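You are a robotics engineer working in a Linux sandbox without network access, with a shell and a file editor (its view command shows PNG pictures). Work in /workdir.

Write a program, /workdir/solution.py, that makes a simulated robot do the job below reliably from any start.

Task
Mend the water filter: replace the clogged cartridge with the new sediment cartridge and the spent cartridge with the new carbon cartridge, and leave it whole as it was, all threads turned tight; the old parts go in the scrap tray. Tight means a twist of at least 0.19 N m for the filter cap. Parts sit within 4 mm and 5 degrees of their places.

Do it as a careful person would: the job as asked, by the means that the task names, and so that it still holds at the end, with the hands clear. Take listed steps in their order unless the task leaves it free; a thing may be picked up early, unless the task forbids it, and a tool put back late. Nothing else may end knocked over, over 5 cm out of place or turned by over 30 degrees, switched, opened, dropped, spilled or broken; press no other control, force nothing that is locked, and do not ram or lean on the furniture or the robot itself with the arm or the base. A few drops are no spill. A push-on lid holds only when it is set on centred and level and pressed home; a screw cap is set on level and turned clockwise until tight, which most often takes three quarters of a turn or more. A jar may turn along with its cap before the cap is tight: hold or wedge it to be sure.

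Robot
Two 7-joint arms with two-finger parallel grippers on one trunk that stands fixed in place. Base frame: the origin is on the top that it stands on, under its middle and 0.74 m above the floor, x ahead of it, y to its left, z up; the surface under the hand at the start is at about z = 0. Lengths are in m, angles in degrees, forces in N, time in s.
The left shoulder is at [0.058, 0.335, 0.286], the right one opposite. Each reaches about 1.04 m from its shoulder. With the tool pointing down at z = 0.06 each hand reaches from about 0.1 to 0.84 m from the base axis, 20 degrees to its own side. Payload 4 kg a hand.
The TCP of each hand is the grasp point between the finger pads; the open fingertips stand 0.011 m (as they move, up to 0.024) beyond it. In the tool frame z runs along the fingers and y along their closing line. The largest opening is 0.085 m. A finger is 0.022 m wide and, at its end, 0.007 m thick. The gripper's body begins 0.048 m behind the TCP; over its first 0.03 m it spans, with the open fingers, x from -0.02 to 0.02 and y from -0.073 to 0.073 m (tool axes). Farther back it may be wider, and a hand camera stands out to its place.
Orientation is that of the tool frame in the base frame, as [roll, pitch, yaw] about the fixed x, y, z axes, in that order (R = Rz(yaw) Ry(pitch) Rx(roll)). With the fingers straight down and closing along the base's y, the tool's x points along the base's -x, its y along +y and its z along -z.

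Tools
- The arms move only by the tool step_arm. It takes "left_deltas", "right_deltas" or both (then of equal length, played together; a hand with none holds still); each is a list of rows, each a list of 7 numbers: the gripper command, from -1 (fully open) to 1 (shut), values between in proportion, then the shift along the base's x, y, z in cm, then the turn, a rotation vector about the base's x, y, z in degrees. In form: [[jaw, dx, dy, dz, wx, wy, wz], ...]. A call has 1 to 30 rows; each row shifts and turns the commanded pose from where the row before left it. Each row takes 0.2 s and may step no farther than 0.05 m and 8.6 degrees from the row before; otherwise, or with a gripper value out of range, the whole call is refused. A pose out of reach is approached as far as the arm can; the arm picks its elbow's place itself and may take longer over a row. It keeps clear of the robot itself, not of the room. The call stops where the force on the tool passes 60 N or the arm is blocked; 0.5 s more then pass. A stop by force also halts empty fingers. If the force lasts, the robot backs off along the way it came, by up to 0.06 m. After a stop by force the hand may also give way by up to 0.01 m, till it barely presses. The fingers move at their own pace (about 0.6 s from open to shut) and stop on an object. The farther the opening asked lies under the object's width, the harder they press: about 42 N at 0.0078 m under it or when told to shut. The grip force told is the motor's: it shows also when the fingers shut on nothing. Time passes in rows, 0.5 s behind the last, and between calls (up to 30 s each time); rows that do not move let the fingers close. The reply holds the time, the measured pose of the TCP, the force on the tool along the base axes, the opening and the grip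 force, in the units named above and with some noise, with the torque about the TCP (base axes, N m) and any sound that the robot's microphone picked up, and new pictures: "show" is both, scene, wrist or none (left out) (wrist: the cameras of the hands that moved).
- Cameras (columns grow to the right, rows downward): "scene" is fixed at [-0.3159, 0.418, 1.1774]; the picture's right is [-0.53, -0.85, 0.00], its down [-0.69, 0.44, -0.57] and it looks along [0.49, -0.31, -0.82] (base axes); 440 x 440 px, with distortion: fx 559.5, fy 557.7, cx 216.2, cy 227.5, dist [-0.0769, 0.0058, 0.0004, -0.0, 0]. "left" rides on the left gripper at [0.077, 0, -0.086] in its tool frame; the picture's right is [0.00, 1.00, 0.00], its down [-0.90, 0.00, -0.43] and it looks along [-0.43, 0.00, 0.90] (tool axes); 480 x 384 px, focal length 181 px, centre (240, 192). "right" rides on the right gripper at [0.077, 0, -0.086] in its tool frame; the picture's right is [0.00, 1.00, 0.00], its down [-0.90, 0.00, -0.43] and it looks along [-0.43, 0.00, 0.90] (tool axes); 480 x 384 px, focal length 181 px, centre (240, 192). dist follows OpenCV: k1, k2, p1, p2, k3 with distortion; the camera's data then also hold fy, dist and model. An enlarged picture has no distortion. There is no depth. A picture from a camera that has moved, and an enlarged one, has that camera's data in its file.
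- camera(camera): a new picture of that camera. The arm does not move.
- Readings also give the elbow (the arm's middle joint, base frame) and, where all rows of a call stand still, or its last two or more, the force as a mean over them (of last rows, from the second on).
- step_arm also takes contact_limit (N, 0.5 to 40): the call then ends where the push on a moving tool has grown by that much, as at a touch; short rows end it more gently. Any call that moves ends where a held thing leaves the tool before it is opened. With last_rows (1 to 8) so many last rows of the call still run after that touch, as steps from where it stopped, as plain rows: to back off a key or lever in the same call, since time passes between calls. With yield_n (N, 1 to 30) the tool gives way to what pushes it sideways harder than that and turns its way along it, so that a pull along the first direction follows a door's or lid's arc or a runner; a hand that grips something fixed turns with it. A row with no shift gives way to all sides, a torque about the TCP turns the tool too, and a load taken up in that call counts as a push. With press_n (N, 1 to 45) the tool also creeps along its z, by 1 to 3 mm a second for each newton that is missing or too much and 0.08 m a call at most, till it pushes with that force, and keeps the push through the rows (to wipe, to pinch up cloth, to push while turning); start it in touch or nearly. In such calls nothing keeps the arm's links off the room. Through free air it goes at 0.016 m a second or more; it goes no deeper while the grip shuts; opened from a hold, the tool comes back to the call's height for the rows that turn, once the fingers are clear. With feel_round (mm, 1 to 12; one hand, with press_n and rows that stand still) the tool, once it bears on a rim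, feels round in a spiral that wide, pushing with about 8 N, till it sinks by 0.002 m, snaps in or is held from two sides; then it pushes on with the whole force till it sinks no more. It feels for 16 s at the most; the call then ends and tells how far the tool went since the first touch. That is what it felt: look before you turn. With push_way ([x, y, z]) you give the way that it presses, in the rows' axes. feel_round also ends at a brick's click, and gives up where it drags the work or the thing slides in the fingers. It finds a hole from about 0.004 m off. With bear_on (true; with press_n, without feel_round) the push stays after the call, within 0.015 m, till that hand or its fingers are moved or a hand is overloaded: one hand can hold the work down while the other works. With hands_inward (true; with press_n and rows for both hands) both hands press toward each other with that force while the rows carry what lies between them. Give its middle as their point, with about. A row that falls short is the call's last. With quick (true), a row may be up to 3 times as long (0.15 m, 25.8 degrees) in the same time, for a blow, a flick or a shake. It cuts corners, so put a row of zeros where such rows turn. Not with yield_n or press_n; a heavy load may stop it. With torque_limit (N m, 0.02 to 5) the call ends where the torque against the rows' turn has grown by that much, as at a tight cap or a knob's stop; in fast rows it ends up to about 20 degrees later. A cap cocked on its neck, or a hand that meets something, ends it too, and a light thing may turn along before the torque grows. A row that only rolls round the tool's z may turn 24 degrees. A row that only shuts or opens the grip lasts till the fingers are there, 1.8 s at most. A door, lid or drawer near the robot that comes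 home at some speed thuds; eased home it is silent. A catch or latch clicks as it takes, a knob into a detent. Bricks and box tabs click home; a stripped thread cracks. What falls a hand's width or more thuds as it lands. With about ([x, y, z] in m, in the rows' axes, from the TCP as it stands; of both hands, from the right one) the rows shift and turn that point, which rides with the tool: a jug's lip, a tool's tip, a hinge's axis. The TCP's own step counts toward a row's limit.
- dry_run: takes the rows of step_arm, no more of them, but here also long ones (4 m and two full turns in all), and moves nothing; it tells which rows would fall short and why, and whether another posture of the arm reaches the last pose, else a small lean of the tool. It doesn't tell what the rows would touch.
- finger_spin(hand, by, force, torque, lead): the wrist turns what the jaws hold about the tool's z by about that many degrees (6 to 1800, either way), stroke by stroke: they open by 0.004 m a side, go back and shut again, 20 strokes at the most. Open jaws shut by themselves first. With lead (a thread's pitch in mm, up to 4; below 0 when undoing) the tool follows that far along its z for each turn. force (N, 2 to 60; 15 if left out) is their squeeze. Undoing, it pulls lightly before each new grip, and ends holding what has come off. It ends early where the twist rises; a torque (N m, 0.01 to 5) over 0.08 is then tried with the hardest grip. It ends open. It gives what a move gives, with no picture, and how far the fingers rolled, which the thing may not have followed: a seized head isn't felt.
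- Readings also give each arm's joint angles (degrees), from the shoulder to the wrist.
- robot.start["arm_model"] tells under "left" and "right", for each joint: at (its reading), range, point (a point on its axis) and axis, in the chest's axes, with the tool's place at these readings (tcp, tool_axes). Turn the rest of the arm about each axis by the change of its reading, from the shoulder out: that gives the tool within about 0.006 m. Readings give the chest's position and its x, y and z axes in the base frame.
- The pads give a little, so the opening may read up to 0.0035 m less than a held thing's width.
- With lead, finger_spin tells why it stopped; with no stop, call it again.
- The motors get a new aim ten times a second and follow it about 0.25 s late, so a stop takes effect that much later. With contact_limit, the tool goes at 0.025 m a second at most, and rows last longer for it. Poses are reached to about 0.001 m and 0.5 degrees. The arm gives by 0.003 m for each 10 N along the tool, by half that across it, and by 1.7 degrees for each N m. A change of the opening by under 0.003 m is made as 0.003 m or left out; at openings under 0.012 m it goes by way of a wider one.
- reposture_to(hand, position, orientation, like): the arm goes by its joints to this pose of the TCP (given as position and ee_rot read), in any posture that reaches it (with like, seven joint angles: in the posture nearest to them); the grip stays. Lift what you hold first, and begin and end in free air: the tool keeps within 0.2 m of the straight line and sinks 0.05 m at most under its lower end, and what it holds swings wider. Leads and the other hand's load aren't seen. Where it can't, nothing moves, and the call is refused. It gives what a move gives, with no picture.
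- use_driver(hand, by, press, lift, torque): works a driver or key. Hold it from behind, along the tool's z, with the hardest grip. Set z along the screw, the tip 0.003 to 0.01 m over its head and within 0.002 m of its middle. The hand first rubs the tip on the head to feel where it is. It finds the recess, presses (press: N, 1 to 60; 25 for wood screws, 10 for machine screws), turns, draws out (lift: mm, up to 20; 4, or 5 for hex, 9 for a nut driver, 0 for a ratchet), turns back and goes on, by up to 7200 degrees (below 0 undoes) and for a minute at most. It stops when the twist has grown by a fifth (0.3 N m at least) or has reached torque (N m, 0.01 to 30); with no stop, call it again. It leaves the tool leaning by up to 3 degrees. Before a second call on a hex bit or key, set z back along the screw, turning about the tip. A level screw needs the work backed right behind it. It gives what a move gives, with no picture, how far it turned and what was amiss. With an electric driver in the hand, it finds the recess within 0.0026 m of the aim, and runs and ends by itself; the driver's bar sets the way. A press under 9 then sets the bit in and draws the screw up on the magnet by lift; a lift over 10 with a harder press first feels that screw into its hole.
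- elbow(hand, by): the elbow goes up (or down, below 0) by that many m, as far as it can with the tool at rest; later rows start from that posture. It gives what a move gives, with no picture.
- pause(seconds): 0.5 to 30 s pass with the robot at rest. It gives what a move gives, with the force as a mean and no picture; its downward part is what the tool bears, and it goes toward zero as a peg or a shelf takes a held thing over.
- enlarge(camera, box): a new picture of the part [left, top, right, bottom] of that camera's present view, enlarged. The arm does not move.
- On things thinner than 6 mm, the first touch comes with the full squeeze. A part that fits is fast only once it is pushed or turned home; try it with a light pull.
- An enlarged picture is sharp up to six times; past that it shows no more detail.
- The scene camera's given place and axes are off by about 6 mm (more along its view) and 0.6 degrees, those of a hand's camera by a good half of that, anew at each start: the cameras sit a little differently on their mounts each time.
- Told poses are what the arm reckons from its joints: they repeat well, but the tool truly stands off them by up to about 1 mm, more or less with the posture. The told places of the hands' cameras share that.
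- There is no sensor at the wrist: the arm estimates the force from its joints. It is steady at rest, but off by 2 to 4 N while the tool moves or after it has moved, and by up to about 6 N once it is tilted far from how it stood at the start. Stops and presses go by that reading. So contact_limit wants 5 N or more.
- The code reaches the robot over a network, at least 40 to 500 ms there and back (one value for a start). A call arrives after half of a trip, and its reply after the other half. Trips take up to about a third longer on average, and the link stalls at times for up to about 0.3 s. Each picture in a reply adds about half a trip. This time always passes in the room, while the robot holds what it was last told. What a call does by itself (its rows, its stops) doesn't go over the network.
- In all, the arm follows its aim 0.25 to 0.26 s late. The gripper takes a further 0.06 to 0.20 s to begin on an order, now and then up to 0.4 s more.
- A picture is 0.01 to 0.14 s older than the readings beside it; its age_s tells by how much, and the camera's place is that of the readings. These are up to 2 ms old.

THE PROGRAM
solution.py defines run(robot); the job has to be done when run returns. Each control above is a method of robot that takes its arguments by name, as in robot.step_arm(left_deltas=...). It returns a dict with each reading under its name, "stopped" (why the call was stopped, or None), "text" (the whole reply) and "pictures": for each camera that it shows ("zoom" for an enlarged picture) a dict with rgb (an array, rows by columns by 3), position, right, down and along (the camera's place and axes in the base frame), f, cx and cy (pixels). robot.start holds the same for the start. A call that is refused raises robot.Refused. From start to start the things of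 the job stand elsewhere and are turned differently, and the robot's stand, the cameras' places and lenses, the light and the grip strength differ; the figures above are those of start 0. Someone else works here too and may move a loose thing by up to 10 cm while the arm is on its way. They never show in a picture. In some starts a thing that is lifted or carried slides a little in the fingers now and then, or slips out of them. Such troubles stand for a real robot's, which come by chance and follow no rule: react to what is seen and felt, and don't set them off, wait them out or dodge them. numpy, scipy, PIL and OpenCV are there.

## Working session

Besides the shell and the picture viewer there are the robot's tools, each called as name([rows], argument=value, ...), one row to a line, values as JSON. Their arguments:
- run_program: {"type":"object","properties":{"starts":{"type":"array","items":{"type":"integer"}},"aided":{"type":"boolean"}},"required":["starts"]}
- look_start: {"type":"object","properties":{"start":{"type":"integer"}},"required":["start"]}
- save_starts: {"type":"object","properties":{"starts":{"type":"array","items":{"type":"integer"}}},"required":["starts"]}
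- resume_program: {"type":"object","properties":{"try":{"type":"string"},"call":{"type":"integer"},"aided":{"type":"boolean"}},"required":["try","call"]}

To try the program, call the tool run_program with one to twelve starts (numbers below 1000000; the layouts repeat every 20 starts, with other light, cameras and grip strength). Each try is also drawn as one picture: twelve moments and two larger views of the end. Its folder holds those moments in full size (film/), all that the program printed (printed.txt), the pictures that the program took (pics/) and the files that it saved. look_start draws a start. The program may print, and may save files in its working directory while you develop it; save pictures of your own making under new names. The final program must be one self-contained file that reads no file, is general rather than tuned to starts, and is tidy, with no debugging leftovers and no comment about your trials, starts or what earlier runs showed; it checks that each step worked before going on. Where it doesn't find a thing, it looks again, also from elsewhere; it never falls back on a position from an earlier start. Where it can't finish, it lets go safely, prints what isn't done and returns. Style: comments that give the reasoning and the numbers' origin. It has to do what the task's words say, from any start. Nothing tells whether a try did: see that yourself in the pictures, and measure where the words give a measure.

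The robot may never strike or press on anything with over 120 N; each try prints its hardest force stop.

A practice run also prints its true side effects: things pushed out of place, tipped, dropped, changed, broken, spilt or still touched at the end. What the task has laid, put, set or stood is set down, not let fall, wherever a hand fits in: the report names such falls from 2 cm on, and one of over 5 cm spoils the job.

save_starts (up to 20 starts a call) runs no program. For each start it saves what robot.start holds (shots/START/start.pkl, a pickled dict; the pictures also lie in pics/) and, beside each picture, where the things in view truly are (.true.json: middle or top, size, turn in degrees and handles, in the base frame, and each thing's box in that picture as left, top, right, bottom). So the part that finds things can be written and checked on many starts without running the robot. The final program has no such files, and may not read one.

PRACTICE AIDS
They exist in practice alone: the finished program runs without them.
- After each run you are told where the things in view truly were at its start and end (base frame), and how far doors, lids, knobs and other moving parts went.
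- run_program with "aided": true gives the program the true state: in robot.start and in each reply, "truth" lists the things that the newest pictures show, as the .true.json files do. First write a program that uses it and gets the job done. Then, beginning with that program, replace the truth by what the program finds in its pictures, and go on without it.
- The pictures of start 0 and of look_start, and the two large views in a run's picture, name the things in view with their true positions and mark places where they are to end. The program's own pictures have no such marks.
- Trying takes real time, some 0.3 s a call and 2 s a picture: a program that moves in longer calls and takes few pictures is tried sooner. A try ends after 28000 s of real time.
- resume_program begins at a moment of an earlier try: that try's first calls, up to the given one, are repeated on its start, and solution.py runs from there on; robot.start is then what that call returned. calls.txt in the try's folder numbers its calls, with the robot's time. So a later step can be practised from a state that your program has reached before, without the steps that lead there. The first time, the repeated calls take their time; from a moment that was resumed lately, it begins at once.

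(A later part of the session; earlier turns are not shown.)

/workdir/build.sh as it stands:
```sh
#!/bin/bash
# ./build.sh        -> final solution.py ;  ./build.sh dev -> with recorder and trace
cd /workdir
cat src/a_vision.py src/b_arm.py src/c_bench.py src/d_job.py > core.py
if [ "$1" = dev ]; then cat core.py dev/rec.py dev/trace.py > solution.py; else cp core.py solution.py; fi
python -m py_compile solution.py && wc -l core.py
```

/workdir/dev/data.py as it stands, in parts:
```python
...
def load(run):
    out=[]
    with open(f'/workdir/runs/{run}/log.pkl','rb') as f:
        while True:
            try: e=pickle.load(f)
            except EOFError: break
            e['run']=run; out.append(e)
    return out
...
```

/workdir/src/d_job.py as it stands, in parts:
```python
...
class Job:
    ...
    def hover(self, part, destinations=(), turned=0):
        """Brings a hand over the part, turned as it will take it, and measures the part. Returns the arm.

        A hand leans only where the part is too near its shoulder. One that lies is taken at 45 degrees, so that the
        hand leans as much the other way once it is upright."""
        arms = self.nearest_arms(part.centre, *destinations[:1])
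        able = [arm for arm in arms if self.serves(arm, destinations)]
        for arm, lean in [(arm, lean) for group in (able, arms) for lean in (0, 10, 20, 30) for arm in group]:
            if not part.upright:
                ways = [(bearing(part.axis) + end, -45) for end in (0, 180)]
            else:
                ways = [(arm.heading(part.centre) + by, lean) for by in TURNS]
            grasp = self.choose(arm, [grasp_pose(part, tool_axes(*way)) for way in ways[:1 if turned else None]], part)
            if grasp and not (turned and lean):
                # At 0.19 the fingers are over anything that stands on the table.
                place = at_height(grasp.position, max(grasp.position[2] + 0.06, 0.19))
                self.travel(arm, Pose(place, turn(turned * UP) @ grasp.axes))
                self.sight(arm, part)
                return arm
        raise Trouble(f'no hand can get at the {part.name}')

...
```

```bash
cd /workdir && python dev/o2.py > /tmp/o2a.txt; sed -i 's/for group in (able, arms) for lean in (0, 10, 20, 30) for arm in group\]/for arm in able + arms for lean in (0, 10, 20, 30)]/' src/d_job.py && ./build.sh dev && python dev/o2.py > /tmp/o2b.txt; cut -c1-200 /tmp/o2b.txt; diff /tmp/o2a.txt /tmp/o2b.txt | grep '^<' | cut -c1-200
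```

```text
1320 core.py
 0 edge 0.68 f -- t -- l 10 s -- c -- | se l t   0 l10 >   0 | ca l t   0 l 0 >   0 | cl r t   0 l 0 >   0 [ 0.045 -0.045]| sp r t   0 l 0 >  20 [0.045 0.045]
 1 edge 0.78 f 12 t  6 l  5 s  7 c 16 | se l t   0 l 0 >   0 | ca l t   0 l 0 >   0 | cl r t   0 l 0 >   0 [ 0.045 -0.045]| sp r t   0 l 0 >  40 [0.045 0.045]
 2 edge 0.72 f 10 t  2 l  4 s  4 c  4 | se l t   0 l 0 >   0 | ca l t   0 l 0 >   0 | cl r t   0 l 0 >   0 [ 0.045 -0.045]| sp r t   0 l 0 >  20 [0.045 0.045]
 3 edge 0.72 f 10 t  9 l  5 s 11 c  7 | se l t   0 l 0 >   0 | ca l t   0 l 0 >   0 | cl r t   0 l 0 >   0 [ 0.045 -0.045]| sp r t   0 l 0 >  20 [0.045 0.045]
 4 edge 0.66 f  3 t  5 l  5 s  4 c  7 | se l t   0 l20 >   0 | ca r t -20 l 0 >   0 | cl r t   0 l 0 >   0 [ 0.045 -0.045]| sp r t   0 l 0 >  40 [0.045 0.045]
 5 edge 0.68 f -- t -- l 10 s -- c -- | se l t   0 l 0 >   0 | ca l t   0 l10 >   0 | cl r t   0 l 0 >   0 [ 0.045 -0.045]| sp r t   0 l 0 >  20 [0.045 0.045]
 6 edge 0.72 f 10 t 10 l 10 s  9 c -- | se l t   0 l 0 >   0 | ca l t   0 l 0 >   0 | cl r t   0 l 0 >   0 [ 0.045 -0.045]| sp r t   0 l 0 >  40 [0.045 0.045]
 7 edge 0.78 f  7 t  1 l  1 s  4 c  4 | se l t   0 l 0 >   0 | ca l t   0 l 0 >   0 | cl r t   0 l 0 >   0 [ 0.045 -0.045]| sp r t   0 l 0 >  20 [0.045 0.045]
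 8 edge 0.78 f  4 t  2 l 12 s  5 c  3 | se l t   0 l 0 >   0 | ca l t   0 l20 >  40 | cl r t   0 l 0 >   0 [ 0.045 -0.045]| sp r t   0 l 0 >  20 [0.045 0.045]
 9 edge 0.70 f  4 t  3 l  2 s  1 c  6 | se l t   0 l10 >   0 | ca l t   0 l 0 >   0 | cl r t   0 l 0 >   0 [ 0.045 -0.045]| sp r t   0 l 0 >  20 [0.045 0.045]
10 edge 0.78 f  4 t  1 l  2 s -- c -- | se r t   0 l 0 >   0 | ca r t 120 l20 >   0 | cl r t   0 l 0 >   0 [ 0.045 -0.045]| sp r t   0 l 0 >  40 [0.045 0.045]
11 edge 0.78 f  2 t  4 l  5 s  3 c  8 | se l t   0 l 0 >   0 | ca l t   0 l 0 >   0 | cl r t   0 l 0 >   0 [ 0.045 -0.045]| sp r t   0 l 0 >  20 [0.045 0.045]
12 edge 0.74 f -- t  4 l  5 s -- c -- | se l t   0 l30 >   0 | ca l t   0 l 0 >   0 | cl r t   0 l 0 >   0 [ 0.045 -0.045]| sp r t   0 l 0 >  20 [0.045 0.045]
13 edge 0.76 f 12 t  1 l  1 s 11 c 15 | se l t   0 l 0 >   0 | ca l t   0 l 0 >   0 | cl r t   0 l 0 >   0 [ 0.045 -0.045]| sp r t   0 l 0 >  20 [0.045 0.045]
14 edge 0.72 f  3 t  3 l  2 s  2 c -- | se l t   0 l 0 >   0 | ca l t  40 l10 >   0 | cl r t   0 l 0 >   0 [ 0.045 -0.045]| sp r t   0 l 0 >  40 [0.045 0.045]
15 edge 0.72 f  5 t 11 l  4 s  1 c  6 | se l t   0 l10 >   0 | ca l t   0 l 0 >   0 | cl r t   0 l 0 >   0 [ 0.045 -0.045]| sp r t   0 l 0 >  20 [0.045 0.045]
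16 edge 0.74 f  9 t  6 l  5 s -- c  6 | se l t   0 l 0 >   0 | ca l t   0 l 0 >   0 | cl r t   0 l 0 >   0 [ 0.045 -0.045]| sp r t   0 l 0 >  20 [0.045 0.045]
17 edge 0.72 f  7 t  4 l  7 s -- c -- | se l t   0 l20 >   0 | ca l t   0 l 0 >   0 | cl r t   0 l 0 >   0 [ 0.045 -0.045]| sp r t   0 l 0 >  20 [0.045 0.045]
18 edge 0.66 f 11 t  9 l  6 s -- c 15 | se l t   0 l10 >   0 | ca l t   0 l 0 >   0 | cl r t   0 l 0 >   0 [ 0.045 -0.045]| sp r t   0 l 0 >   0 [0.045 0.045]
19 edge 0.76 f  5 t  2 l 14 s  6 c  5 | se l t   0 l 0 >   0 | ca l t   0 l 0 >   0 | cl r t   0 l 0 >   0 [ 0.045 -0.045]| sp r t   0 l 0 >  40 [0.045 0.045]
<  4 edge 0.66 f  3 t  5 l  5 s  4 c  7 | se r t -80 l 0 >   0 | ca r t -20 l 0 >   0 | cl r t   0 l 0 >   0 [ 0.045 -0.045]| sp r t   0 l 0 >  40 [0.045 0.045]
< 10 edge 0.78 f  4 t  1 l  2 s -- c -- | se r t   0 l 0 >   0 | ca l t   0 l 0 >   0 | cl r t   0 l 0 >   0 [ 0.045 -0.045]| sp r t   0 l 0 >  40 [0.045 0.045]
< 12 edge 0.74 f -- t  4 l  5 s -- c -- | se r t-120 l10 >   0 | ca l t   0 l 0 >   0 | cl r t   0 l 0 >   0 [ 0.045 -0.045]| sp r t   0 l 0 >  20 [0.045 0.045]
< 14 edge 0.72 f  3 t  3 l  2 s  2 c -- | se l t   0 l 0 >   0 | ca r t   0 l 0 >   0 | cl r t   0 l 0 >   0 [ 0.045 -0.045]| sp r t   0 l 0 >  40 [0.045 0.045]
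```

run_program(starts=[7,8,9,10,11,13,14,15,17,18,19,4], aided=true)

```text
start 7: the program ran to its end; ended at 649 s after 354 calls; force stops 0; side effects: none; picture: runs/014_start7/film.png
truly, at the start (base frame, m): sediment cartridge middle [0.355, 0.278, 0.063], turned 58.0 degrees; carbon cartridge middle [0.282, 0.237, 0.063], turned -127.0 degrees; filter cap middle [0.355, 0.108, 0.146], turned -90.0 degrees; filter cap middle [0.355, -0.008, 0.146], turned -90.0 degrees; clogged cartridge middle [0.355, 0.108, 0.101], turned -90.0 degrees; spent cartridge middle [0.355, -0.008, 0.101], turned -90.0 degrees; scrap tray top [0.345, -0.24, 0.004], turned -90.0 degrees; water filter middle [0.383, 0.059, 0.068], turned -90.0 degrees; leaflet middle [0.619, 0.077, 0.133], turned -98.0 degrees; scrap tray middle [0.345, -0.24, 0.018], turned -90.0 degrees
truly, at the end (base frame, m): sediment cartridge middle [0.353, 0.108, 0.101], turned 31.0 degrees; carbon cartridge middle [0.356, -0.008, 0.101], turned -152.0 degrees; filter cap middle [0.353, 0.107, 0.146], turned -99.0 degrees; filter cap middle [0.356, -0.009, 0.146], turned -180.0 degrees; clogged cartridge middle [0.395, -0.287, 0.067], turned -135.0 degrees; spent cartridge middle [0.388, -0.193, 0.067], turned -94.0 degrees; scrap tray top [0.345, -0.24, 0.004], turned -90.0 degrees
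 369.2 #227 Trying to screw on the first cap: the housing is not where it was.
The filter is mended.
end  648.8 #354

start 8: the program ran to its end; ended at 570 s after 329 calls; force stops 0; side effects: none; picture: runs/014_start8/film.png
truly, at the start (base frame, m): sediment cartridge middle [0.235, 0.088, 0.063], turned 22.0 degrees; carbon cartridge middle [0.191, 0.275, 0.063], turned -90.0 degrees; filter cap middle [0.355, 0.058, 0.146], turned -90.0 degrees; filter cap middle [0.355, -0.058, 0.146], turned -90.0 degrees; clogged cartridge middle [0.355, 0.058, 0.101], turned -90.0 degrees; spent cartridge middle [0.355, -0.058, 0.101], turned -90.0 degrees; scrap tray top [0.345, -0.29, 0.004], turned -90.0 degrees; scrap tray middle [0.345, -0.29, 0.018], turned -90.0 degrees; water filter middle [0.383, 0.009, 0.068], turned -90.0 degrees; leaflet middle [0.625, 0.13, 0.133], turned -100.0 degrees
truly, at the end (base frame, m): sediment cartridge middle [0.354, 0.058, 0.101], turned 33.0 degrees; carbon cartridge middle [0.356, -0.058, 0.101], turned -78.0 degrees; filter cap middle [0.355, 0.058, 0.146], turned 177.0 degrees; filter cap middle [0.355, -0.058, 0.146], turned 159.0 degrees; clogged cartridge middle [0.385, -0.341, 0.067], turned -144.0 degrees; spent cartridge middle [0.386, -0.252, 0.067], turned -98.0 degrees; scrap tray top [0.345, -0.29, 0.004], turned -90.0 degrees
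The filter is mended.
end  570.5 #329

start 9: the program ran to its end; ended at 630 s after 324 calls; force stops 0; side effects: none; picture: runs/014_start9/film.png
truly, at the start (base frame, m): sediment cartridge middle [0.251, 0.253, 0.063], turned 156.0 degrees; carbon cartridge middle [0.118, 0.112, 0.063], turned -140.0 degrees; filter cap middle [0.305, 0.108, 0.146], turned -90.0 degrees; filter cap middle [0.305, -0.008, 0.146], turned -90.0 degrees; clogged cartridge middle [0.305, 0.108, 0.101], turned -90.0 degrees; spent cartridge middle [0.305, -0.008, 0.101], turned -90.0 degrees; scrap tray top [0.295, -0.24, 0.004], turned -90.0 degrees; leaflet middle [0.56, 0.031, 0.133], turned -82.0 degrees; water filter middle [0.333, 0.059, 0.068], turned -90.0 degrees; scrap tray middle [0.295, -0.24, 0.018], turned -90.0 degrees
truly, at the end (base frame, m): sediment cartridge middle [0.304, 0.108, 0.101], turned 135.0 degrees; carbon cartridge middle [0.303, -0.007, 0.101], turned -118.0 degrees; filter cap middle [0.305, 0.108, 0.146], turned 178.0 degrees; filter cap middle [0.305, -0.008, 0.146], turned 138.0 degrees; clogged cartridge middle [0.339, -0.288, 0.067], turned -141.0 degrees; spent cartridge middle [0.338, -0.199, 0.067], turned -97.0 degrees; scrap tray top [0.295, -0.24, 0.004], turned -90.0 degrees
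The filter is mended.
end  629.5 #324

start 10: the program ran to its end; ended at 381 s after 235 calls; force stops 0; side effects: none; picture: runs/014_start10/film.png
truly, at the start (base frame, m): sediment cartridge middle [0.21, -0.026, 0.063], turned 138.0 degrees; carbon cartridge middle [0.466, 0.167, 0.063], turned -24.0 degrees; filter cap middle [0.355, -0.042, 0.146], turned -90.0 degrees; filter cap middle [0.355, -0.158, 0.146], turned -90.0 degrees; clogged cartridge middle [0.355, -0.042, 0.101], turned -90.0 degrees; spent cartridge middle [0.355, -0.158, 0.101], turned -90.0 degrees; scrap tray top [0.345, -0.39, 0.004], turned -90.0 degrees; leaflet middle [0.647, -0.034, 0.133], turned -91.0 degrees; scrap tray middle [0.345, -0.39, 0.018], turned -90.0 degrees; water filter middle [0.383, -0.091, 0.068], turned -90.0 degrees
truly, at the end (base frame, m): carbon cartridge middle [0.355, -0.158, 0.101], turned -164.0 degrees; filter cap middle [0.406, 0.102, 0.023], turned -167.0 degrees; filter cap middle [0.54, -0.34, 0.023], turned 147.0 degrees; clogged cartridge middle [0.391, -0.435, 0.067], turned -151.0 degrees; spent cartridge middle [0.391, -0.345, 0.067], turned -83.0 degrees; scrap tray top [0.345, -0.39, 0.004], turned -90.0 degrees; scrap tray middle [0.345, -0.39, 0.018], turned -90.0 degrees
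 365.9 #223 Trying to screw on the first cap: the first cap is not where it was.
 369.4 #225 Trying to screw on the first cap: no hand can get at the first cap.
 370.1 #226 Trying to screw on the first cap: no hand can get at the first cap.
 370.9 #227 Trying to screw on the first cap: no hand can get at the first cap.
 371.7 #228 Trying to screw on the first cap: no hand can get at the first cap.
 372.5 #229 Trying to screw on the first cap: no hand can get at the first cap.
 373.3 #230 Trying to screw on the first cap: no hand can get at the first cap.
 374.1 #231 Trying to screw on the first cap: no hand can get at the first cap.
Not done: screw on the first cap, screw on the second cap, check the scrap tray, take the hands away.
end  380.9 #235

start 11: the program ran to its end; ended at 663 s after 322 calls; force stops 0; side effects: none; picture: runs/014_start11/film.png
truly, at the start (base frame, m): sediment cartridge middle [0.424, 0.225, 0.063], turned -40.0 degrees; carbon cartridge middle [0.254, 0.234, 0.063], turned 154.0 degrees; filter cap middle [0.355, 0.058, 0.146], turned -90.0 degrees; filter cap middle [0.355, -0.058, 0.146], turned -90.0 degrees; clogged cartridge middle [0.355, 0.058, 0.101], turned -90.0 degrees; spent cartridge middle [0.355, -0.058, 0.101], turned -90.0 degrees; scrap tray top [0.345, -0.29, 0.004], turned -90.0 degrees; leaflet middle [0.659, 0.063, 0.133], turned -92.0 degrees; water filter middle [0.383, 0.009, 0.068], turned -90.0 degrees; scrap tray middle [0.345, -0.29, 0.018], turned -90.0 degrees
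truly, at the end (base frame, m): sediment cartridge middle [0.354, 0.06, 0.101], turned -66.0 degrees; carbon cartridge middle [0.352, -0.056, 0.101], turned 126.0 degrees; filter cap middle [0.354, 0.059, 0.146], turned 177.0 degrees; filter cap middle [0.353, -0.057, 0.146], turned 176.0 degrees; clogged cartridge middle [0.389, -0.332, 0.067], turned -143.0 degrees; spent cartridge middle [0.391, -0.243, 0.067], turned -99.0 degrees; scrap tray top [0.345, -0.29, 0.004], turned -90.0 degrees
The filter is mended.
end  662.5 #322

start 13: the program ran to its end; ended at 676 s after 322 calls; force stops 0; side effects: none; picture: runs/014_start13/film.png
truly, at the start (base frame, m): sediment cartridge middle [0.222, 0.069, 0.063], turned -132.0 degrees; carbon cartridge middle [0.393, 0.255, 0.063], turned 67.0 degrees; filter cap middle [0.355, 0.058, 0.146], turned -90.0 degrees; filter cap middle [0.355, -0.058, 0.146], turned -90.0 degrees; clogged cartridge middle [0.355, 0.058, 0.101], turned -90.0 degrees; spent cartridge middle [0.355, -0.058, 0.101], turned -90.0 degrees; scrap tray top [0.345, -0.29, 0.004], turned -90.0 degrees; leaflet middle [0.631, -0.083, 0.133], turned -82.0 degrees; water filter middle [0.383, 0.009, 0.068], turned -90.0 degrees; scrap tray middle [0.345, -0.29, 0.018], turned -90.0 degrees
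truly, at the end (base frame, m): sediment cartridge middle [0.355, 0.059, 0.101], turned -118.0 degrees; carbon cartridge middle [0.356, -0.058, 0.101], turned 26.0 degrees; filter cap middle [0.355, 0.058, 0.146], turned 177.0 degrees; filter cap middle [0.356, -0.058, 0.146], turned -102.0 degrees; clogged cartridge middle [0.388, -0.336, 0.067], turned -143.0 degrees; spent cartridge middle [0.39, -0.247, 0.067], turned -98.0 degrees; scrap tray top [0.345, -0.29, 0.004], turned -90.0 degrees
The filter is mended.
end  675.5 #322

start 14: the program ran to its end; ended at 269 s after 128 calls; force stops 0; side effects: filter cap b is still touched; picture: runs/014_start14/film.png
truly, at the start (base frame, m): sediment cartridge middle [0.45, 0.128, 0.063], turned -104.0 degrees; carbon cartridge middle [0.062, 0.133, 0.063], turned 56.0 degrees; filter cap middle [0.305, 0.008, 0.146], turned -90.0 degrees; filter cap middle [0.305, -0.108, 0.146], turned -90.0 degrees; clogged cartridge middle [0.305, 0.008, 0.101], turned -90.0 degrees; spent cartridge middle [0.305, -0.108, 0.101], turned -90.0 degrees; scrap tray top [0.295, -0.34, 0.004], turned -90.0 degrees; water filter middle [0.333, -0.041, 0.068], turned -90.0 degrees; leaflet middle [0.586, -0.156, 0.133], turned -98.0 degrees; scrap tray middle [0.295, -0.34, 0.018], turned -90.0 degrees
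truly, at the end (base frame, m): sediment cartridge middle [0.45, 0.128, 0.063], turned -104.0 degrees; carbon cartridge middle [0.062, 0.133, 0.063], turned 56.0 degrees; filter cap middle [0.32, 0.18, 0.023], turned 162.0 degrees; filter cap middle [0.3, -0.58, 0.373], turned 91.0 degrees; clogged cartridge middle [0.306, 0.008, 0.101], turned -90.0 degrees; spent cartridge middle [0.307, -0.108, 0.101], turned -90.0 degrees; scrap tray top [0.295, -0.34, 0.004], turned -90.0 degrees; scrap tray middle [0.295, -0.34, 0.018], turned -90.0 degrees
 237.2 #105 Trying to take off the second cap: the right arm did not reach its goal.
Trying to take off the second cap: the right arm did not reach its goal.
Trying to take off the second cap: the right arm did not reach its goal.
Trying to take off the second cap: the right arm did not reach its goal.
Trying to take off the second cap: the right arm did not reach its goal.
Trying to take off the second cap: the right arm did not reach its goal.
Trying to take off the second cap: the right arm did not reach its goal.
Trying to take off the second cap: the right arm did not reach its goal.
 255.2 #121 Trying to let go: the right arm did not reach its goal.
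Trying to let go: the right arm did not reach its goal.
Trying to let go: the right arm did not reach its goal.
Not done: take off the second cap, tell the old cartridges apart, scrap the clogged cartridge, scrap the spent cartridge, put in the sediment cartridge, put in the carbon cartridge, screw on the first cap, screw on the second cap, check the scrap tray, take the hands away.
end  269.2 #128

start 15: the program ran to its end; ended at 683 s after 326 calls; force stops 0; side effects: none; picture: runs/014_start15/film.png
truly, at the start (base frame, m): sediment cartridge middle [0.206, 0.263, 0.063], turned -102.0 degrees; carbon cartridge middle [0.175, 0.08, 0.063], turned -117.0 degrees; filter cap middle [0.305, 0.108, 0.146], turned -90.0 degrees; filter cap middle [0.305, -0.008, 0.146], turned -90.0 degrees; clogged cartridge middle [0.305, 0.108, 0.101], turned -90.0 degrees; spent cartridge middle [0.305, -0.008, 0.101], turned -90.0 degrees; scrap tray top [0.295, -0.24, 0.004], turned -90.0 degrees; leaflet middle [0.551, 0.076, 0.133], turned -86.0 degrees; water filter middle [0.333, 0.059, 0.068], turned -90.0 degrees; scrap tray middle [0.295, -0.24, 0.018], turned -90.0 degrees
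truly, at the end (base frame, m): sediment cartridge middle [0.303, 0.107, 0.101], turned -119.0 degrees; carbon cartridge middle [0.306, -0.009, 0.101], turned -114.0 degrees; filter cap middle [0.303, 0.107, 0.146], turned 178.0 degrees; filter cap middle [0.307, -0.009, 0.146], turned -55.0 degrees; clogged cartridge middle [0.338, -0.278, 0.067], turned -138.0 degrees; spent cartridge middle [0.34, -0.197, 0.067], turned -96.0 degrees; scrap tray top [0.295, -0.24, 0.004], turned -90.0 degrees
The filter is mended.
end  682.8 #326

start 17: the program ran to its end; ended at 602 s after 336 calls; force stops 0; side effects: none; picture: runs/014_start17/film.png
truly, at the start (base frame, m): sediment cartridge middle [0.183, 0.26, 0.063], turned 72.0 degrees; carbon cartridge middle [0.147, 0.102, 0.063], turned 160.0 degrees; filter cap middle [0.305, 0.108, 0.146], turned -90.0 degrees; filter cap middle [0.305, -0.008, 0.146], turned -90.0 degrees; clogged cartridge middle [0.305, 0.108, 0.101], turned -90.0 degrees; spent cartridge middle [0.305, -0.008, 0.101], turned -90.0 degrees; scrap tray top [0.295, -0.24, 0.004], turned -90.0 degrees; leaflet middle [0.612, 0.023, 0.133], turned -91.0 degrees; water filter middle [0.333, 0.059, 0.068], turned -90.0 degrees; scrap tray middle [0.295, -0.24, 0.018], turned -90.0 degrees
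truly, at the end (base frame, m): sediment cartridge middle [0.305, 0.109, 0.101], turned 60.0 degrees; carbon cartridge middle [0.303, -0.008, 0.101], turned 176.0 degrees; filter cap middle [0.304, 0.109, 0.146], turned 176.0 degrees; filter cap middle [0.303, -0.007, 0.146], turned -12.0 degrees; clogged cartridge middle [0.344, -0.284, 0.067], turned -140.0 degrees; spent cartridge middle [0.337, -0.193, 0.067], turned -98.0 degrees; scrap tray top [0.295, -0.24, 0.004], turned -90.0 degrees
The filter is mended.
end  601.5 #336

start 18: the program ran to its end; ended at 703 s after 365 calls; force stops 0; side effects: none; picture: runs/014_start18/film.png
truly, at the start (base frame, m): sediment cartridge middle [0.231, 0.421, 0.063], turned 142.0 degrees; carbon cartridge middle [0.28, 0.289, 0.063], turned 15.0 degrees; filter cap middle [0.255, 0.158, 0.146], turned -90.0 degrees; filter cap middle [0.255, 0.042, 0.146], turned -90.0 degrees; clogged cartridge middle [0.255, 0.158, 0.101], turned -90.0 degrees; spent cartridge middle [0.255, 0.042, 0.101], turned -90.0 degrees; scrap tray top [0.245, -0.19, 0.004], turned -90.0 degrees; leaflet middle [0.482, -0.003, 0.133], turned -90.0 degrees; water filter middle [0.283, 0.109, 0.068], turned -90.0 degrees; scrap tray middle [0.245, -0.19, 0.018], turned -90.0 degrees
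truly, at the end (base frame, m): sediment cartridge middle [0.254, 0.157, 0.101], turned 79.0 degrees; carbon cartridge middle [0.253, 0.041, 0.101], turned -28.0 degrees; filter cap middle [0.255, 0.157, 0.146], turned 177.0 degrees; filter cap middle [0.255, 0.041, 0.155], turned -13.0 degrees; clogged cartridge middle [0.289, -0.235, 0.067], turned -135.0 degrees; spent cartridge middle [0.289, -0.145, 0.067], turned -113.0 degrees; scrap tray top [0.245, -0.19, 0.004], turned -90.0 degrees
 379.3 #190 Trying to put in the sediment cartridge: the sediment cartridge slipped out of the fingers.
 586.0 #287 Trying to screw on the second cap: the right arm did not reach its goal.
 620.9 #310 Trying to screw on the second cap: the right arm did not reach its goal.
 676.2 #343 Trying to screw on the second cap: the right arm did not reach its goal.
 679.3 #346 Trying to screw on the second cap: the right arm did not reach its goal.
 682.5 #349 Trying to screw on the second cap: the right arm did not reach its goal.
 685.7 #352 Trying to screw on the second cap: the right arm did not reach its goal.
 688.8 #355 Trying to screw on the second cap: the right arm did not reach its goal.
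 691.9 #358 Trying to screw on the second cap: the right arm did not reach its goal.
 695.1 #361 Trying to take the hands away: the right arm did not reach its goal.
Not done: screw on the second cap, check the scrap tray, take the hands away.
end  703.1 #365

start 19: the program ran to its end; ended at 135 s after 108 calls; force stops 0; side effects: none; picture: runs/014_start19/film.png
truly, at the start (base frame, m): sediment cartridge middle [0.321, 0.14, 0.063], turned -114.0 degrees; carbon cartridge middle [0.178, 0.143, 0.063], turned 37.0 degrees; filter cap middle [0.355, -0.042, 0.146], turned -90.0 degrees; filter cap middle [0.355, -0.158, 0.146], turned -90.0 degrees; clogged cartridge middle [0.355, -0.042, 0.101], turned -90.0 degrees; spent cartridge middle [0.355, -0.158, 0.101], turned -90.0 degrees; scrap tray top [0.345, -0.39, 0.004], turned -90.0 degrees; water filter middle [0.383, -0.091, 0.068], turned -90.0 degrees; scrap tray middle [0.345, -0.39, 0.018], turned -90.0 degrees; leaflet middle [0.654, -0.061, 0.133], turned -91.0 degrees
truly, at the end (base frame, m): sediment cartridge middle [0.321, 0.14, 0.063], turned -114.0 degrees; carbon cartridge middle [0.178, 0.143, 0.063], turned 37.0 degrees; filter cap middle [0.355, -0.042, 0.146], turned -90.0 degrees; filter cap middle [0.355, -0.158, 0.146], turned -90.0 degrees; clogged cartridge middle [0.355, -0.042, 0.101], turned -90.0 degrees; spent cartridge middle [0.355, -0.158, 0.101], turned -90.0 degrees; scrap tray top [0.345, -0.39, 0.004], turned -90.0 degrees; scrap tray middle [0.345, -0.39, 0.018], turned -90.0 degrees
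  77.3 #44 Trying to take off the first cap: the right arm did not reach its goal.
  85.5 #54 Trying to take off the first cap: the right arm did not reach its goal.
  92.0 #62 Trying to take off the first cap: the right arm did not reach its goal.
  98.4 #70 Trying to take off the first cap: the right arm did not reach its goal.
 104.9 #78 Trying to take off the first cap: the right arm did not reach its goal.
 111.2 #86 Trying to take off the first cap: the right arm did not reach its goal.
 118.8 #95 Trying to take off the first cap: the right arm did not reach its goal.
 125.1 #103 Trying to take off the first cap: the right arm did not reach its goal.
Not done: take off the first cap, take off the second cap, tell the old cartridges apart, scrap the clogged cartridge, scrap the spent cartridge, put in the sediment cartridge, put in the carbon cartridge, screw on the first cap, screw on the second cap, check the scrap tray, take the hands away.
end  135.1 #108

start 4: the program ran to its end; ended at 559 s after 295 calls; force stops 0; side effects: none; picture: runs/014_start4/film.png
truly, at the start (base frame, m): sediment cartridge middle [0.137, 0.199, 0.063], turned 95.0 degrees; carbon cartridge middle [0.139, 0.006, 0.063], turned 102.0 degrees; filter cap middle [0.255, 0.008, 0.146], turned -90.0 degrees; filter cap middle [0.255, -0.108, 0.146], turned -90.0 degrees; clogged cartridge middle [0.255, 0.008, 0.101], turned -90.0 degrees; spent cartridge middle [0.255, -0.108, 0.101], turned -90.0 degrees; scrap tray top [0.245, -0.34, 0.004], turned -90.0 degrees; leaflet middle [0.517, -0.089, 0.133], turned -92.0 degrees; scrap tray middle [0.245, -0.34, 0.018], turned -90.0 degrees; water filter middle [0.283, -0.041, 0.068], turned -90.0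 degrees
truly, at the end (base frame, m): sediment cartridge middle [0.255, 0.009, 0.101], turned 96.0 degrees; carbon cartridge middle [0.255, -0.107, 0.101], turned 93.0 degrees; filter cap middle [0.255, 0.008, 0.146], turned 177.0 degrees; filter cap middle [0.02, 0.162, 0.023], turned -95.0 degrees; clogged cartridge middle [0.284, -0.387, 0.067], turned -163.0 degrees; spent cartridge middle [0.285, -0.298, 0.067], turned -90.0 degrees; scrap tray top [0.245, -0.34, 0.004], turned -90.0 degrees; scrap tray middle [0.245, -0.34, 0.018], turned -90.0 degrees
 528.5 #270 Trying to screw on the second cap: the left arm did not reach its goal.
 531.3 #273 Trying to screw on the second cap: the left arm did not reach its goal.
 534.2 #276 Trying to screw on the second cap: the left arm did not reach its goal.
 537.0 #279 Trying to screw on the second cap: the left arm did not reach its goal.
 539.9 #282 Trying to screw on the second cap: the left arm did not reach its goal.
 542.7 #285 Trying to screw on the second cap: the left arm did not reach its goal.
 545.6 #288 Trying to screw on the second cap: the left arm did not reach its goal.
 548.5 #291 Trying to screw on the second cap: the left arm did not reach its goal.
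Not done: screw on the second cap, check the scrap tray, take the hands away.
end  558.6 #295
```

```bash
cd /workdir/runs && for s in 19 14; do echo "=== $s"; n=$(grep -n TROUBLE 014_start$s/trace.txt | head -1 | cut -d: -f1); sed -n "$((n-14)),$((n+4))p" 014_start$s/trace.txt | cut -c1-250; done
```

```text
=== 19
  54.5 #32 park left
  57.5 #33      step_arm l [0.3556, -0.0409, 0.3799] [179.9, -0.2, 168.6] F [1.6, -1.7, 0.5] Tz -0.11 op 0.0852 [24, 30, -53, 63, 24, 97, 122]  
  64.0 #34      step_arm l [0.2998, 0.5798, 0.3799] [179.8, -0.2, 45.5] F [0.8, -0.2, -0.2] Tz -0.29 op 0.0852 [-40, 4, 8, 89, -1, 87, 2]  
  64.8 #35      step_arm l [0.2994, 0.5799, 0.3796] [179.9, -0.2, 45.5] F [0.2, -0.3, 0.2] Tz -0.29 op 0.0852 [-40, 4, 8, 89, -1, 87, 2]  
  65.7 #36      elbow l [0.2994, 0.5799, 0.3796] [179.9, -0.2, 45.5] F [0.0, -0.4, -0.1] Tz -0.3 op 0.0852 [-40, 4, 8, 89, -1, 87, 2]  
  70.5 #37      step_arm r [0.3548, -0.0422, 0.3803] [-179.8, 0.3, -96.4] F [-0.3, -1.1, -0.1] Tz -0.23 op 0.0852 [175, -24, 108, 80, 23, 92, -161]  
  72.6 #38      step_arm r [0.3537, -0.0437, 0.2119] [-179.9, 0.2, -96.4] F [0.0, -0.7, -2.1] Tz 0.25 op 0.0852 [176, -36, 108, 103, 37, 69, -176]  
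  73.7 #39      step_arm r [0.3551, -0.0425, 0.2122] [179.7, 0.5, -96.4] F [1.1, -0.9, -1.7] Tz 0.16 op 0.0852 [175, -36, 107, 103, 37, 69, -175]  
  73.7 #39 sight right first cap
  73.7 #41   -> fit      q 0.94 [355.1, -42.7, 145.4] [0. 0. 1.]
  73.7 #41   -> sight right first cap [355.1, -42.7, 146.0] z 145.4 err [0.1, -0.7, 0.0] tilt 0
  75.7 #42      step_arm r [0.3561, -0.0431, 0.2122] [179.7, 0.5, -96.4] F [0.6, -0.8, -1.5] Tz 0.13 op 0.0852 [175, -36, 107, 103, 37, 69, -175]  
  76.5 #43      step_arm r [0.3561, -0.0431, 0.2122] [179.8, 0.5, -96.4] F [0.7, -0.9, -1.6] Tz 0.14 op 0.0852 [175, -36, 107, 103, 37, 69, -175]  
  77.3 #44      step_arm r [0.3555, -0.045, 0.2051] [179.8, 0.5, -95.9] F [1.3, 0.3, -2.7] Tz 0.05 op 0.0852 [175, -37, 108, 104, 38, 68, -175]  
  77.3 #44 !!!!! TROUBLE the right arm did not reach its goal
  77.3 #44 back_off 
  78.0 #45      step_arm r [0.3557, -0.045, 0.2053] [179.8, 0.5, -95.9] F [1.3, 0.3, -2.7] Tz 0.05 op 0.0852 [175, -37, 108, 104, 38, 68, -175]  
  79.2 #46      step_arm r [0.3553, -0.0446, 0.2406] [179.8, 0.6, -95.9] F [-0.6, 0.7, -1.2] Tz -0.1 op 0.0852 [173, -34, 105, 100, 34, 73, -172]  
  79.2 #46 unscrew first cap
=== 14
 210.7 #95      step_arm r [0.3057, -0.1077, 0.1568] [-179.8, -0.2, -98.3] F [0.1, 0.0, 1.3] Tz 0.06 op 0.0572 [176, -23, 124, 122, 27, 48, -166]  
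 215.7 #96      step_arm r [0.3055, -0.1075, 0.1593] [180.0, -0.2, -176.3] F [-0.7, -0.1, 0.2] Tz 0.24 op 0.0572 [174, -77, 64, 121, 65, 104, 62]  
 217.0 #97      step_arm r [0.3055, -0.1075, 0.1593] [-179.9, -0.2, -176.5] F [-0.4, -1.5, 0.5] Tz 0.11 op 0.0724 [174, -77, 64, 121, 65, 104, 62]  
 222.1 #98      step_arm r [0.3059, -0.1078, 0.1593] [-179.8, -0.1, -98.6] F [0.3, -0.3, 0.4] Tz 0.11 op 0.0724 [175, -23, 124, 122, 26, 48, -166]  
 224.1 #99      step_arm r [0.3058, -0.1076, 0.1595] [-179.8, -0.1, -98.5] F [0.4, -0.2, 0.6] Tz 0.08 op 0.058 [175, -23, 124, 122, 26, 48, -166]  
 229.1 #100      step_arm r [0.3058, -0.108, 0.1618] [179.8, -0.1, -176.4] F [-0.2, -0.1, -0.1] Tz 0.25 op 0.058 [174, -77, 64, 121, 64, 104, 62]  
 230.5 #101      step_arm r [0.3057, -0.108, 0.1659] [179.8, -0.1, -176.6] F [0.3, -0.8, 0.2] Tz 0.15 op 0.058 [172, -74, 66, 121, 63, 101, 64]  
 232.6 #102      step_arm r [0.3062, -0.1082, 0.2104] [-179.8, -0.3, -176.6] F [-1.0, 0.0, -0.2] Tz -0.07 op 0.058 [168, -63, 68, 116, 56, 96, 72]  
 232.6 #102 set_down right  
 232.6 #102 carry right 
 232.6 #102 park left
 233.9 #103      step_arm r [0.3058, -0.1077, 0.2411] [-179.9, -0.2, -176.5] F [-0.8, -0.4, -0.7] Tz 0.13 op 0.058 [166, -58, 67, 113, 51, 95, 76]  
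 236.1 #104      step_arm r [0.2713, -0.0336, 0.2409] [179.6, -0.2, 144.6] F [0.4, 0.2, 0.2] Tz -0.06 op 0.058 [175, -37, 90, 108, 38, 75, 49]  
 237.2 #105      step_arm r [0.2722, -0.0331, 0.2405] [179.7, -0.2, 144.1] F [-0.2, 0.5, 0.0] Tz 0.12 op 0.058 [175, -37, 91, 108, 38, 75, 48]  
 237.2 #105 !!!!! TROUBLE the right arm did not reach its goal
 237.2 #105 back_off 
 237.2 #105 set_down right  
 237.2 #105 carry right 
 237.2 #105 park left
```

```bash
cd /workdir/runs && for s in 4; do echo "=== $s"; n=$(grep -n TROUBLE 014_start$s/trace.txt | head -1 | cut -d: -f1); sed -n "$((n-14)),$((n+4))p" 014_start$s/trace.txt | cut -c1-250; done; echo == 18; n=$(grep -n TROUBLE 014_start18/trace.txt | sed -n 2p | cut -d: -f1); sed -n "$((n-14)),$((n+4))p" 014_start18/trace.txt | cut -c1-250
```

```text
=== 4
 521.4 #264      step_arm l [0.2547, 0.0085, 0.1522] [179.8, 0.1, -99.5] F [0.6, 0.7, 0.7] Tz 0.14 op 0.0851 [77, 22, 24, 114, -12, 47, 53]  
 522.9 #265      step_arm l [0.2549, 0.0089, 0.2119] [179.8, 0.0, -99.5] F [-1.3, 0.3, 0.0] Tz -0.03 op 0.0851 [78, 16, 24, 108, -8, 58, 50]  
 522.9 #265 sight left first cap
 522.9 #267   -> fit      q 0.93 [255.2, 8.2, 145.7] [0. 0. 1.]
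 522.9 #267   -> sight left first cap [255.2, 8.2, 146.0] z 145.7 err [0.2, 0.2, 0.0] tilt 0
 522.9 #267 ===== screw on the second cap
 522.9 #267 seat second cap 
 522.9 #267 pick second cap 
 522.9 #267 reach_for second cap 
 522.9 #267 hover second cap  
 522.9 #267 park right
 525.4 #268      step_arm l [0.2546, 0.0089, 0.2402] [179.8, 0.0, -99.5] F [0.1, -1.4, -0.1] Tz -0.25 op 0.0851 [78, 14, 24, 105, -6, 63, 48]  
 527.5 #269      step_arm l [0.0641, 0.0791, 0.24] [-179.8, 17.5, -136.7] F [0.5, -0.1, -0.8] Tz -0.2 op 0.0851 [107, 7, 7, 115, 10, 72, 32]  
 528.5 #270      step_arm l [0.0644, 0.0788, 0.24] [-179.9, 17.5, -136.7] F [0.5, -0.1, -0.7] Tz -0.18 op 0.0851 [107, 7, 7, 115, 10, 72, 32]  
 528.5 #270 !!!!! TROUBLE the left arm did not reach its goal
 528.5 #270 back_off 
 529.4 #271      step_arm l [0.0644, 0.0789, 0.24] [-179.9, 17.5, -136.6] F [0.6, -0.1, -0.8] Tz -0.19 op 0.0851 [107, 7, 7, 115, 10, 72, 32]  
 529.4 #271 seat second cap 
 529.4 #271 pick second cap 
== 18
 568.7 #277   -> sight right second cap [39.3, -160.8, 23.0] z 22.8 err [-0.7, 0.2, 0.0] tilt 0
 571.4 #278      step_arm r [0.039, -0.1612, 0.1903] [180.0, 30.0, 156.0] F [-0.5, 1.0, 1.9] Tz 0.08 op 0.0853 [100, 13, -28, 128, 20, 69, 14]  
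 573.3 #279      step_arm r [0.0394, -0.1615, 0.0738] [180.0, 30.0, 156.0] F [-0.6, -0.3, 2.2] Tz 0.26 op 0.0853 [109, 33, -21, 136, 34, 47, -4]  
 575.9 #280      step_arm r [0.0394, -0.1608, 0.0291] [180.0, 30.0, 156.0] F [-2.5, 0.5, 2.6] Tz 0.2 op 0.0853 [112, 41, -16, 137, 41, 39, -12]  
 575.9 #280 sight right second cap
 575.9 #282   -> fit      q 0.94 [40.2, -160.4, 22.8] [0. 0. 1.]
 575.9 #282   -> sight right second cap [40.2, -160.4, 23.0] z 22.8 err [0.2, 0.6, 0.0] tilt 0
 578.9 #283      step_arm r [0.0405, -0.1603, 0.0289] [179.9, 30.0, 156.0] F [-1.5, 0.2, 2.2] Tz 0.18 op 0.0853 [112, 41, -16, 137, 42, 39, -12]  
 580.9 #284      step_arm r [0.0405, -0.1604, 0.0288] [180.0, 30.0, 156.0] F [-1.8, 0.5, 2.2] Tz 0.14 op 0.0572 [112, 41, -16, 137, 42, 39, -12]  
 583.7 #285      step_arm r [0.04, -0.1609, 0.2401] [180.0, 30.0, 156.0] F [-1.7, -0.4, 1.1] Tz 0.08 op 0.0572 [98, 7, -28, 123, 17, 79, 21]  
 583.7 #285 carry right 
 583.7 #285 park left
 585.0 #286      step_arm r [0.041, -0.1444, 0.24] [-180.0, 29.9, 144.7] F [0.0, -1.2, 1.8] Tz 0.19 op 0.0572 [96, 10, -25, 119, 16, 81, 17]  
 586.0 #287      step_arm r [0.041, -0.1446, 0.24] [-180.0, 29.9, 144.8] F [0.0, -1.4, 1.9] Tz 0.2 op 0.0572 [96, 10, -25, 119, 16, 81, 17]  
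 586.0 #287 !!!!! TROUBLE the right arm did not reach its goal
 586.0 #287 back_off 
 586.0 #287 set_down right  
 586.0 #287 carry right 
 586.0 #287 park left
```

```bash
cd /workdir && python - <<'E'
import pickle
s=pickle.load(open('shots/0/start.pkl','rb'))
import pprint
for k in ('left','right'):
    print(k); pprint.pprint(s['arm_model'][k],width=200,compact=True)
print(s['arm_model'].keys())
E
grep ' r \[' runs/014_start19/trace.txt | head -20 | sed 's/F \[.*op//' | cut -c1-160
```

```text
left
{'at': [-27.35, 22.77, -52.93, 85.01, 18.2, 81.26, 153.83],
 'axis': [[0.0, 0.0, -1.0], [-0.4594, 0.8882, 0.0], [0.3437, 0.1778, 0.9221], [0.3766, 0.8734, -0.3088], [0.8869, -0.4362, -0.1522], [0.4413, 0.8973, -0.0001], [-0.0003, 0.0, -1.0]],
 'point': [[0.06, 0.33, -0.1283], [0.0575, 0.3348, 0.0], [0.1269, 0.3778, 0.194], [0.1968, 0.4097, 0.39], [0.3793, 0.3132, 0.3602], [0.4732, 0.2668, 0.3441], [0.473, 0.2667, 0.1767]],
 'range': [[-175.0, 175.0], [-126.0, 126.0], [-175.0, 175.0], [2.0, 145.0], [-175.0, 175.0], [-117.0, 117.0], [-175.0, 175.0]],
 'slides': [False, False, False, False, False, False, False],
 'tcp': [0.473, 0.2667, 0.0346],
 'tool_axes': [[-1.0, 0.0003, 0.0003], [0.0003, 1.0, 0.0], [-0.0003, 0.0, -1.0]]}
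right
{'at': [-0.74, 21.1, -41.1, 82.16, 13.85, 81.73, 139.54],
 'axis': [[0.0, 0.0, 1.0], [0.013, 0.9999, 0.0], [-0.3599, 0.0047, -0.933], [-0.6035, 0.7614, 0.2366], [-0.7539, -0.6415, 0.1415], [-0.6481, 0.7616, -0.0003], [-0.002, -0.0013, 1.0]],
 'point': [[0.06, -0.33, -0.1283], [0.0599, -0.3354, 0.0], [0.1356, -0.3427, 0.1963], [0.2074, -0.3389, 0.3941], [0.3607, -0.2003, 0.3661], [0.4405, -0.1322, 0.3511], [0.4407, -0.1319, 0.1837]],
 'range': [[-175.0, 175.0], [-126.0, 126.0], [-175.0, 175.0], [2.0, 145.0], [-175.0, 175.0], [-117.0, 117.0], [-175.0, 175.0]],
 'slides': [False, False, False, False, False, False, False],
 'tcp': [0.441, -0.1317, 0.0416],
 'tool_axes': [[-1.0, 0.0011, -0.002], [0.0011, 1.0, 0.0013], [0.002, 0.0013, -1.0]]}
dict_keys(['left', 'right'])
  11.6 #4      step_arm r [0.3489, -0.159, 0.361] [179.8, 0.2, 131.2]  0.0852 [135, -8, 97, 95, 9, 84, 92]  
  12.8 #5      step_arm r [0.349, -0.1586, 0.3298] [-180.0, 0.1, 131.3]  0.0852 [139, -10, 100, 100, 10, 78, 90]  
  17.6 #8      step_arm r [0.3585, -0.1648, 0.3298] [179.9, -0.1, 9.5]  0.0852 [153, -6, 122, 99, 5, 78, -23]  
  19.4 #9      step_arm r [0.3588, -0.1648, 0.2101] [179.9, -0.1, 9.6]  0.0852 [160, -17, 124, 115, 17, 57, -35]  
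  21.4 #12      step_arm r [0.3585, -0.1646, 0.2405] [179.9, -0.2, 9.6]  0.0852 [155, -15, 118, 111, 15, 62, -34]  
  25.1 #13      step_arm r [0.3516, -0.159, 0.2401] [179.8, 0.2, -108.9]  0.0852 [159, -13, 123, 112, 12, 62, -150]  
  26.3 #14      step_arm r [0.3511, -0.1588, 0.2099] [179.8, 0.1, -108.8]  0.0852 [161, -16, 124, 115, 16, 56, -154]  
  29.2 #17      step_arm r [0.3511, -0.1595, 0.3803] [179.8, 0.2, -108.7]  0.0852 [152, -4, 121, 91, 3, 87, -139]  
  33.0 #18      step_arm r [0.3003, -0.5801, 0.3798] [180.0, -0.1, -45.3]  0.0852 [66, -25, 82, 90, 25, 93, -28]  
  35.0 #19      elbow r [0.3013, -0.5794, 0.3801] [179.9, -0.1, -45.3]  0.0852 [72, -7, 113, 90, 6, 87, -4]  
  70.5 #37      step_arm r [0.3548, -0.0422, 0.3803] [-179.8, 0.3, -96.4]  0.0852 [175, -24, 108, 80, 23, 92, -161]  
  72.6 #38      step_arm r [0.3537, -0.0437, 0.2119] [-179.9, 0.2, -96.4]  0.0852 [176, -36, 108, 103, 37, 69, -176]  
  73.7 #39      step_arm r [0.3551, -0.0425, 0.2122] [179.7, 0.5, -96.4]  0.0852 [175, -36, 107, 103, 37, 69, -175]  
  75.7 #42      step_arm r [0.3561, -0.0431, 0.2122] [179.7, 0.5, -96.4]  0.0852 [175, -36, 107, 103, 37, 69, -175]  
  76.5 #43      step_arm r [0.3561, -0.0431, 0.2122] [179.8, 0.5, -96.4]  0.0852 [175, -36, 107, 103, 37, 69, -175]  
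  77.3 #44      step_arm r [0.3555, -0.045, 0.2051] [179.8, 0.5, -95.9]  0.0852 [175, -37, 108, 104, 38, 68, -175]  
  78.0 #45      step_arm r [0.3557, -0.045, 0.2053] [179.8, 0.5, -95.9]  0.0852 [175, -37, 108, 104, 38, 68, -175]  
  79.2 #46      step_arm r [0.3553, -0.0446, 0.2406] [179.8, 0.6, -95.9]  0.0852 [173, -34, 105, 100, 34, 73, -172]  
  80.2 #47      step_arm r [0.3547, -0.0419, 0.2404] [179.9, -0.1, -96.4]  0.0852 [175, -34, 106, 99, 34, 74, -173]  
  81.3 #48      step_arm r [0.3551, -0.0442, 0.213] [-179.9, 0.1, -96.4]  0.0852 [176, -36, 108, 103, 37, 69, -175]  
```

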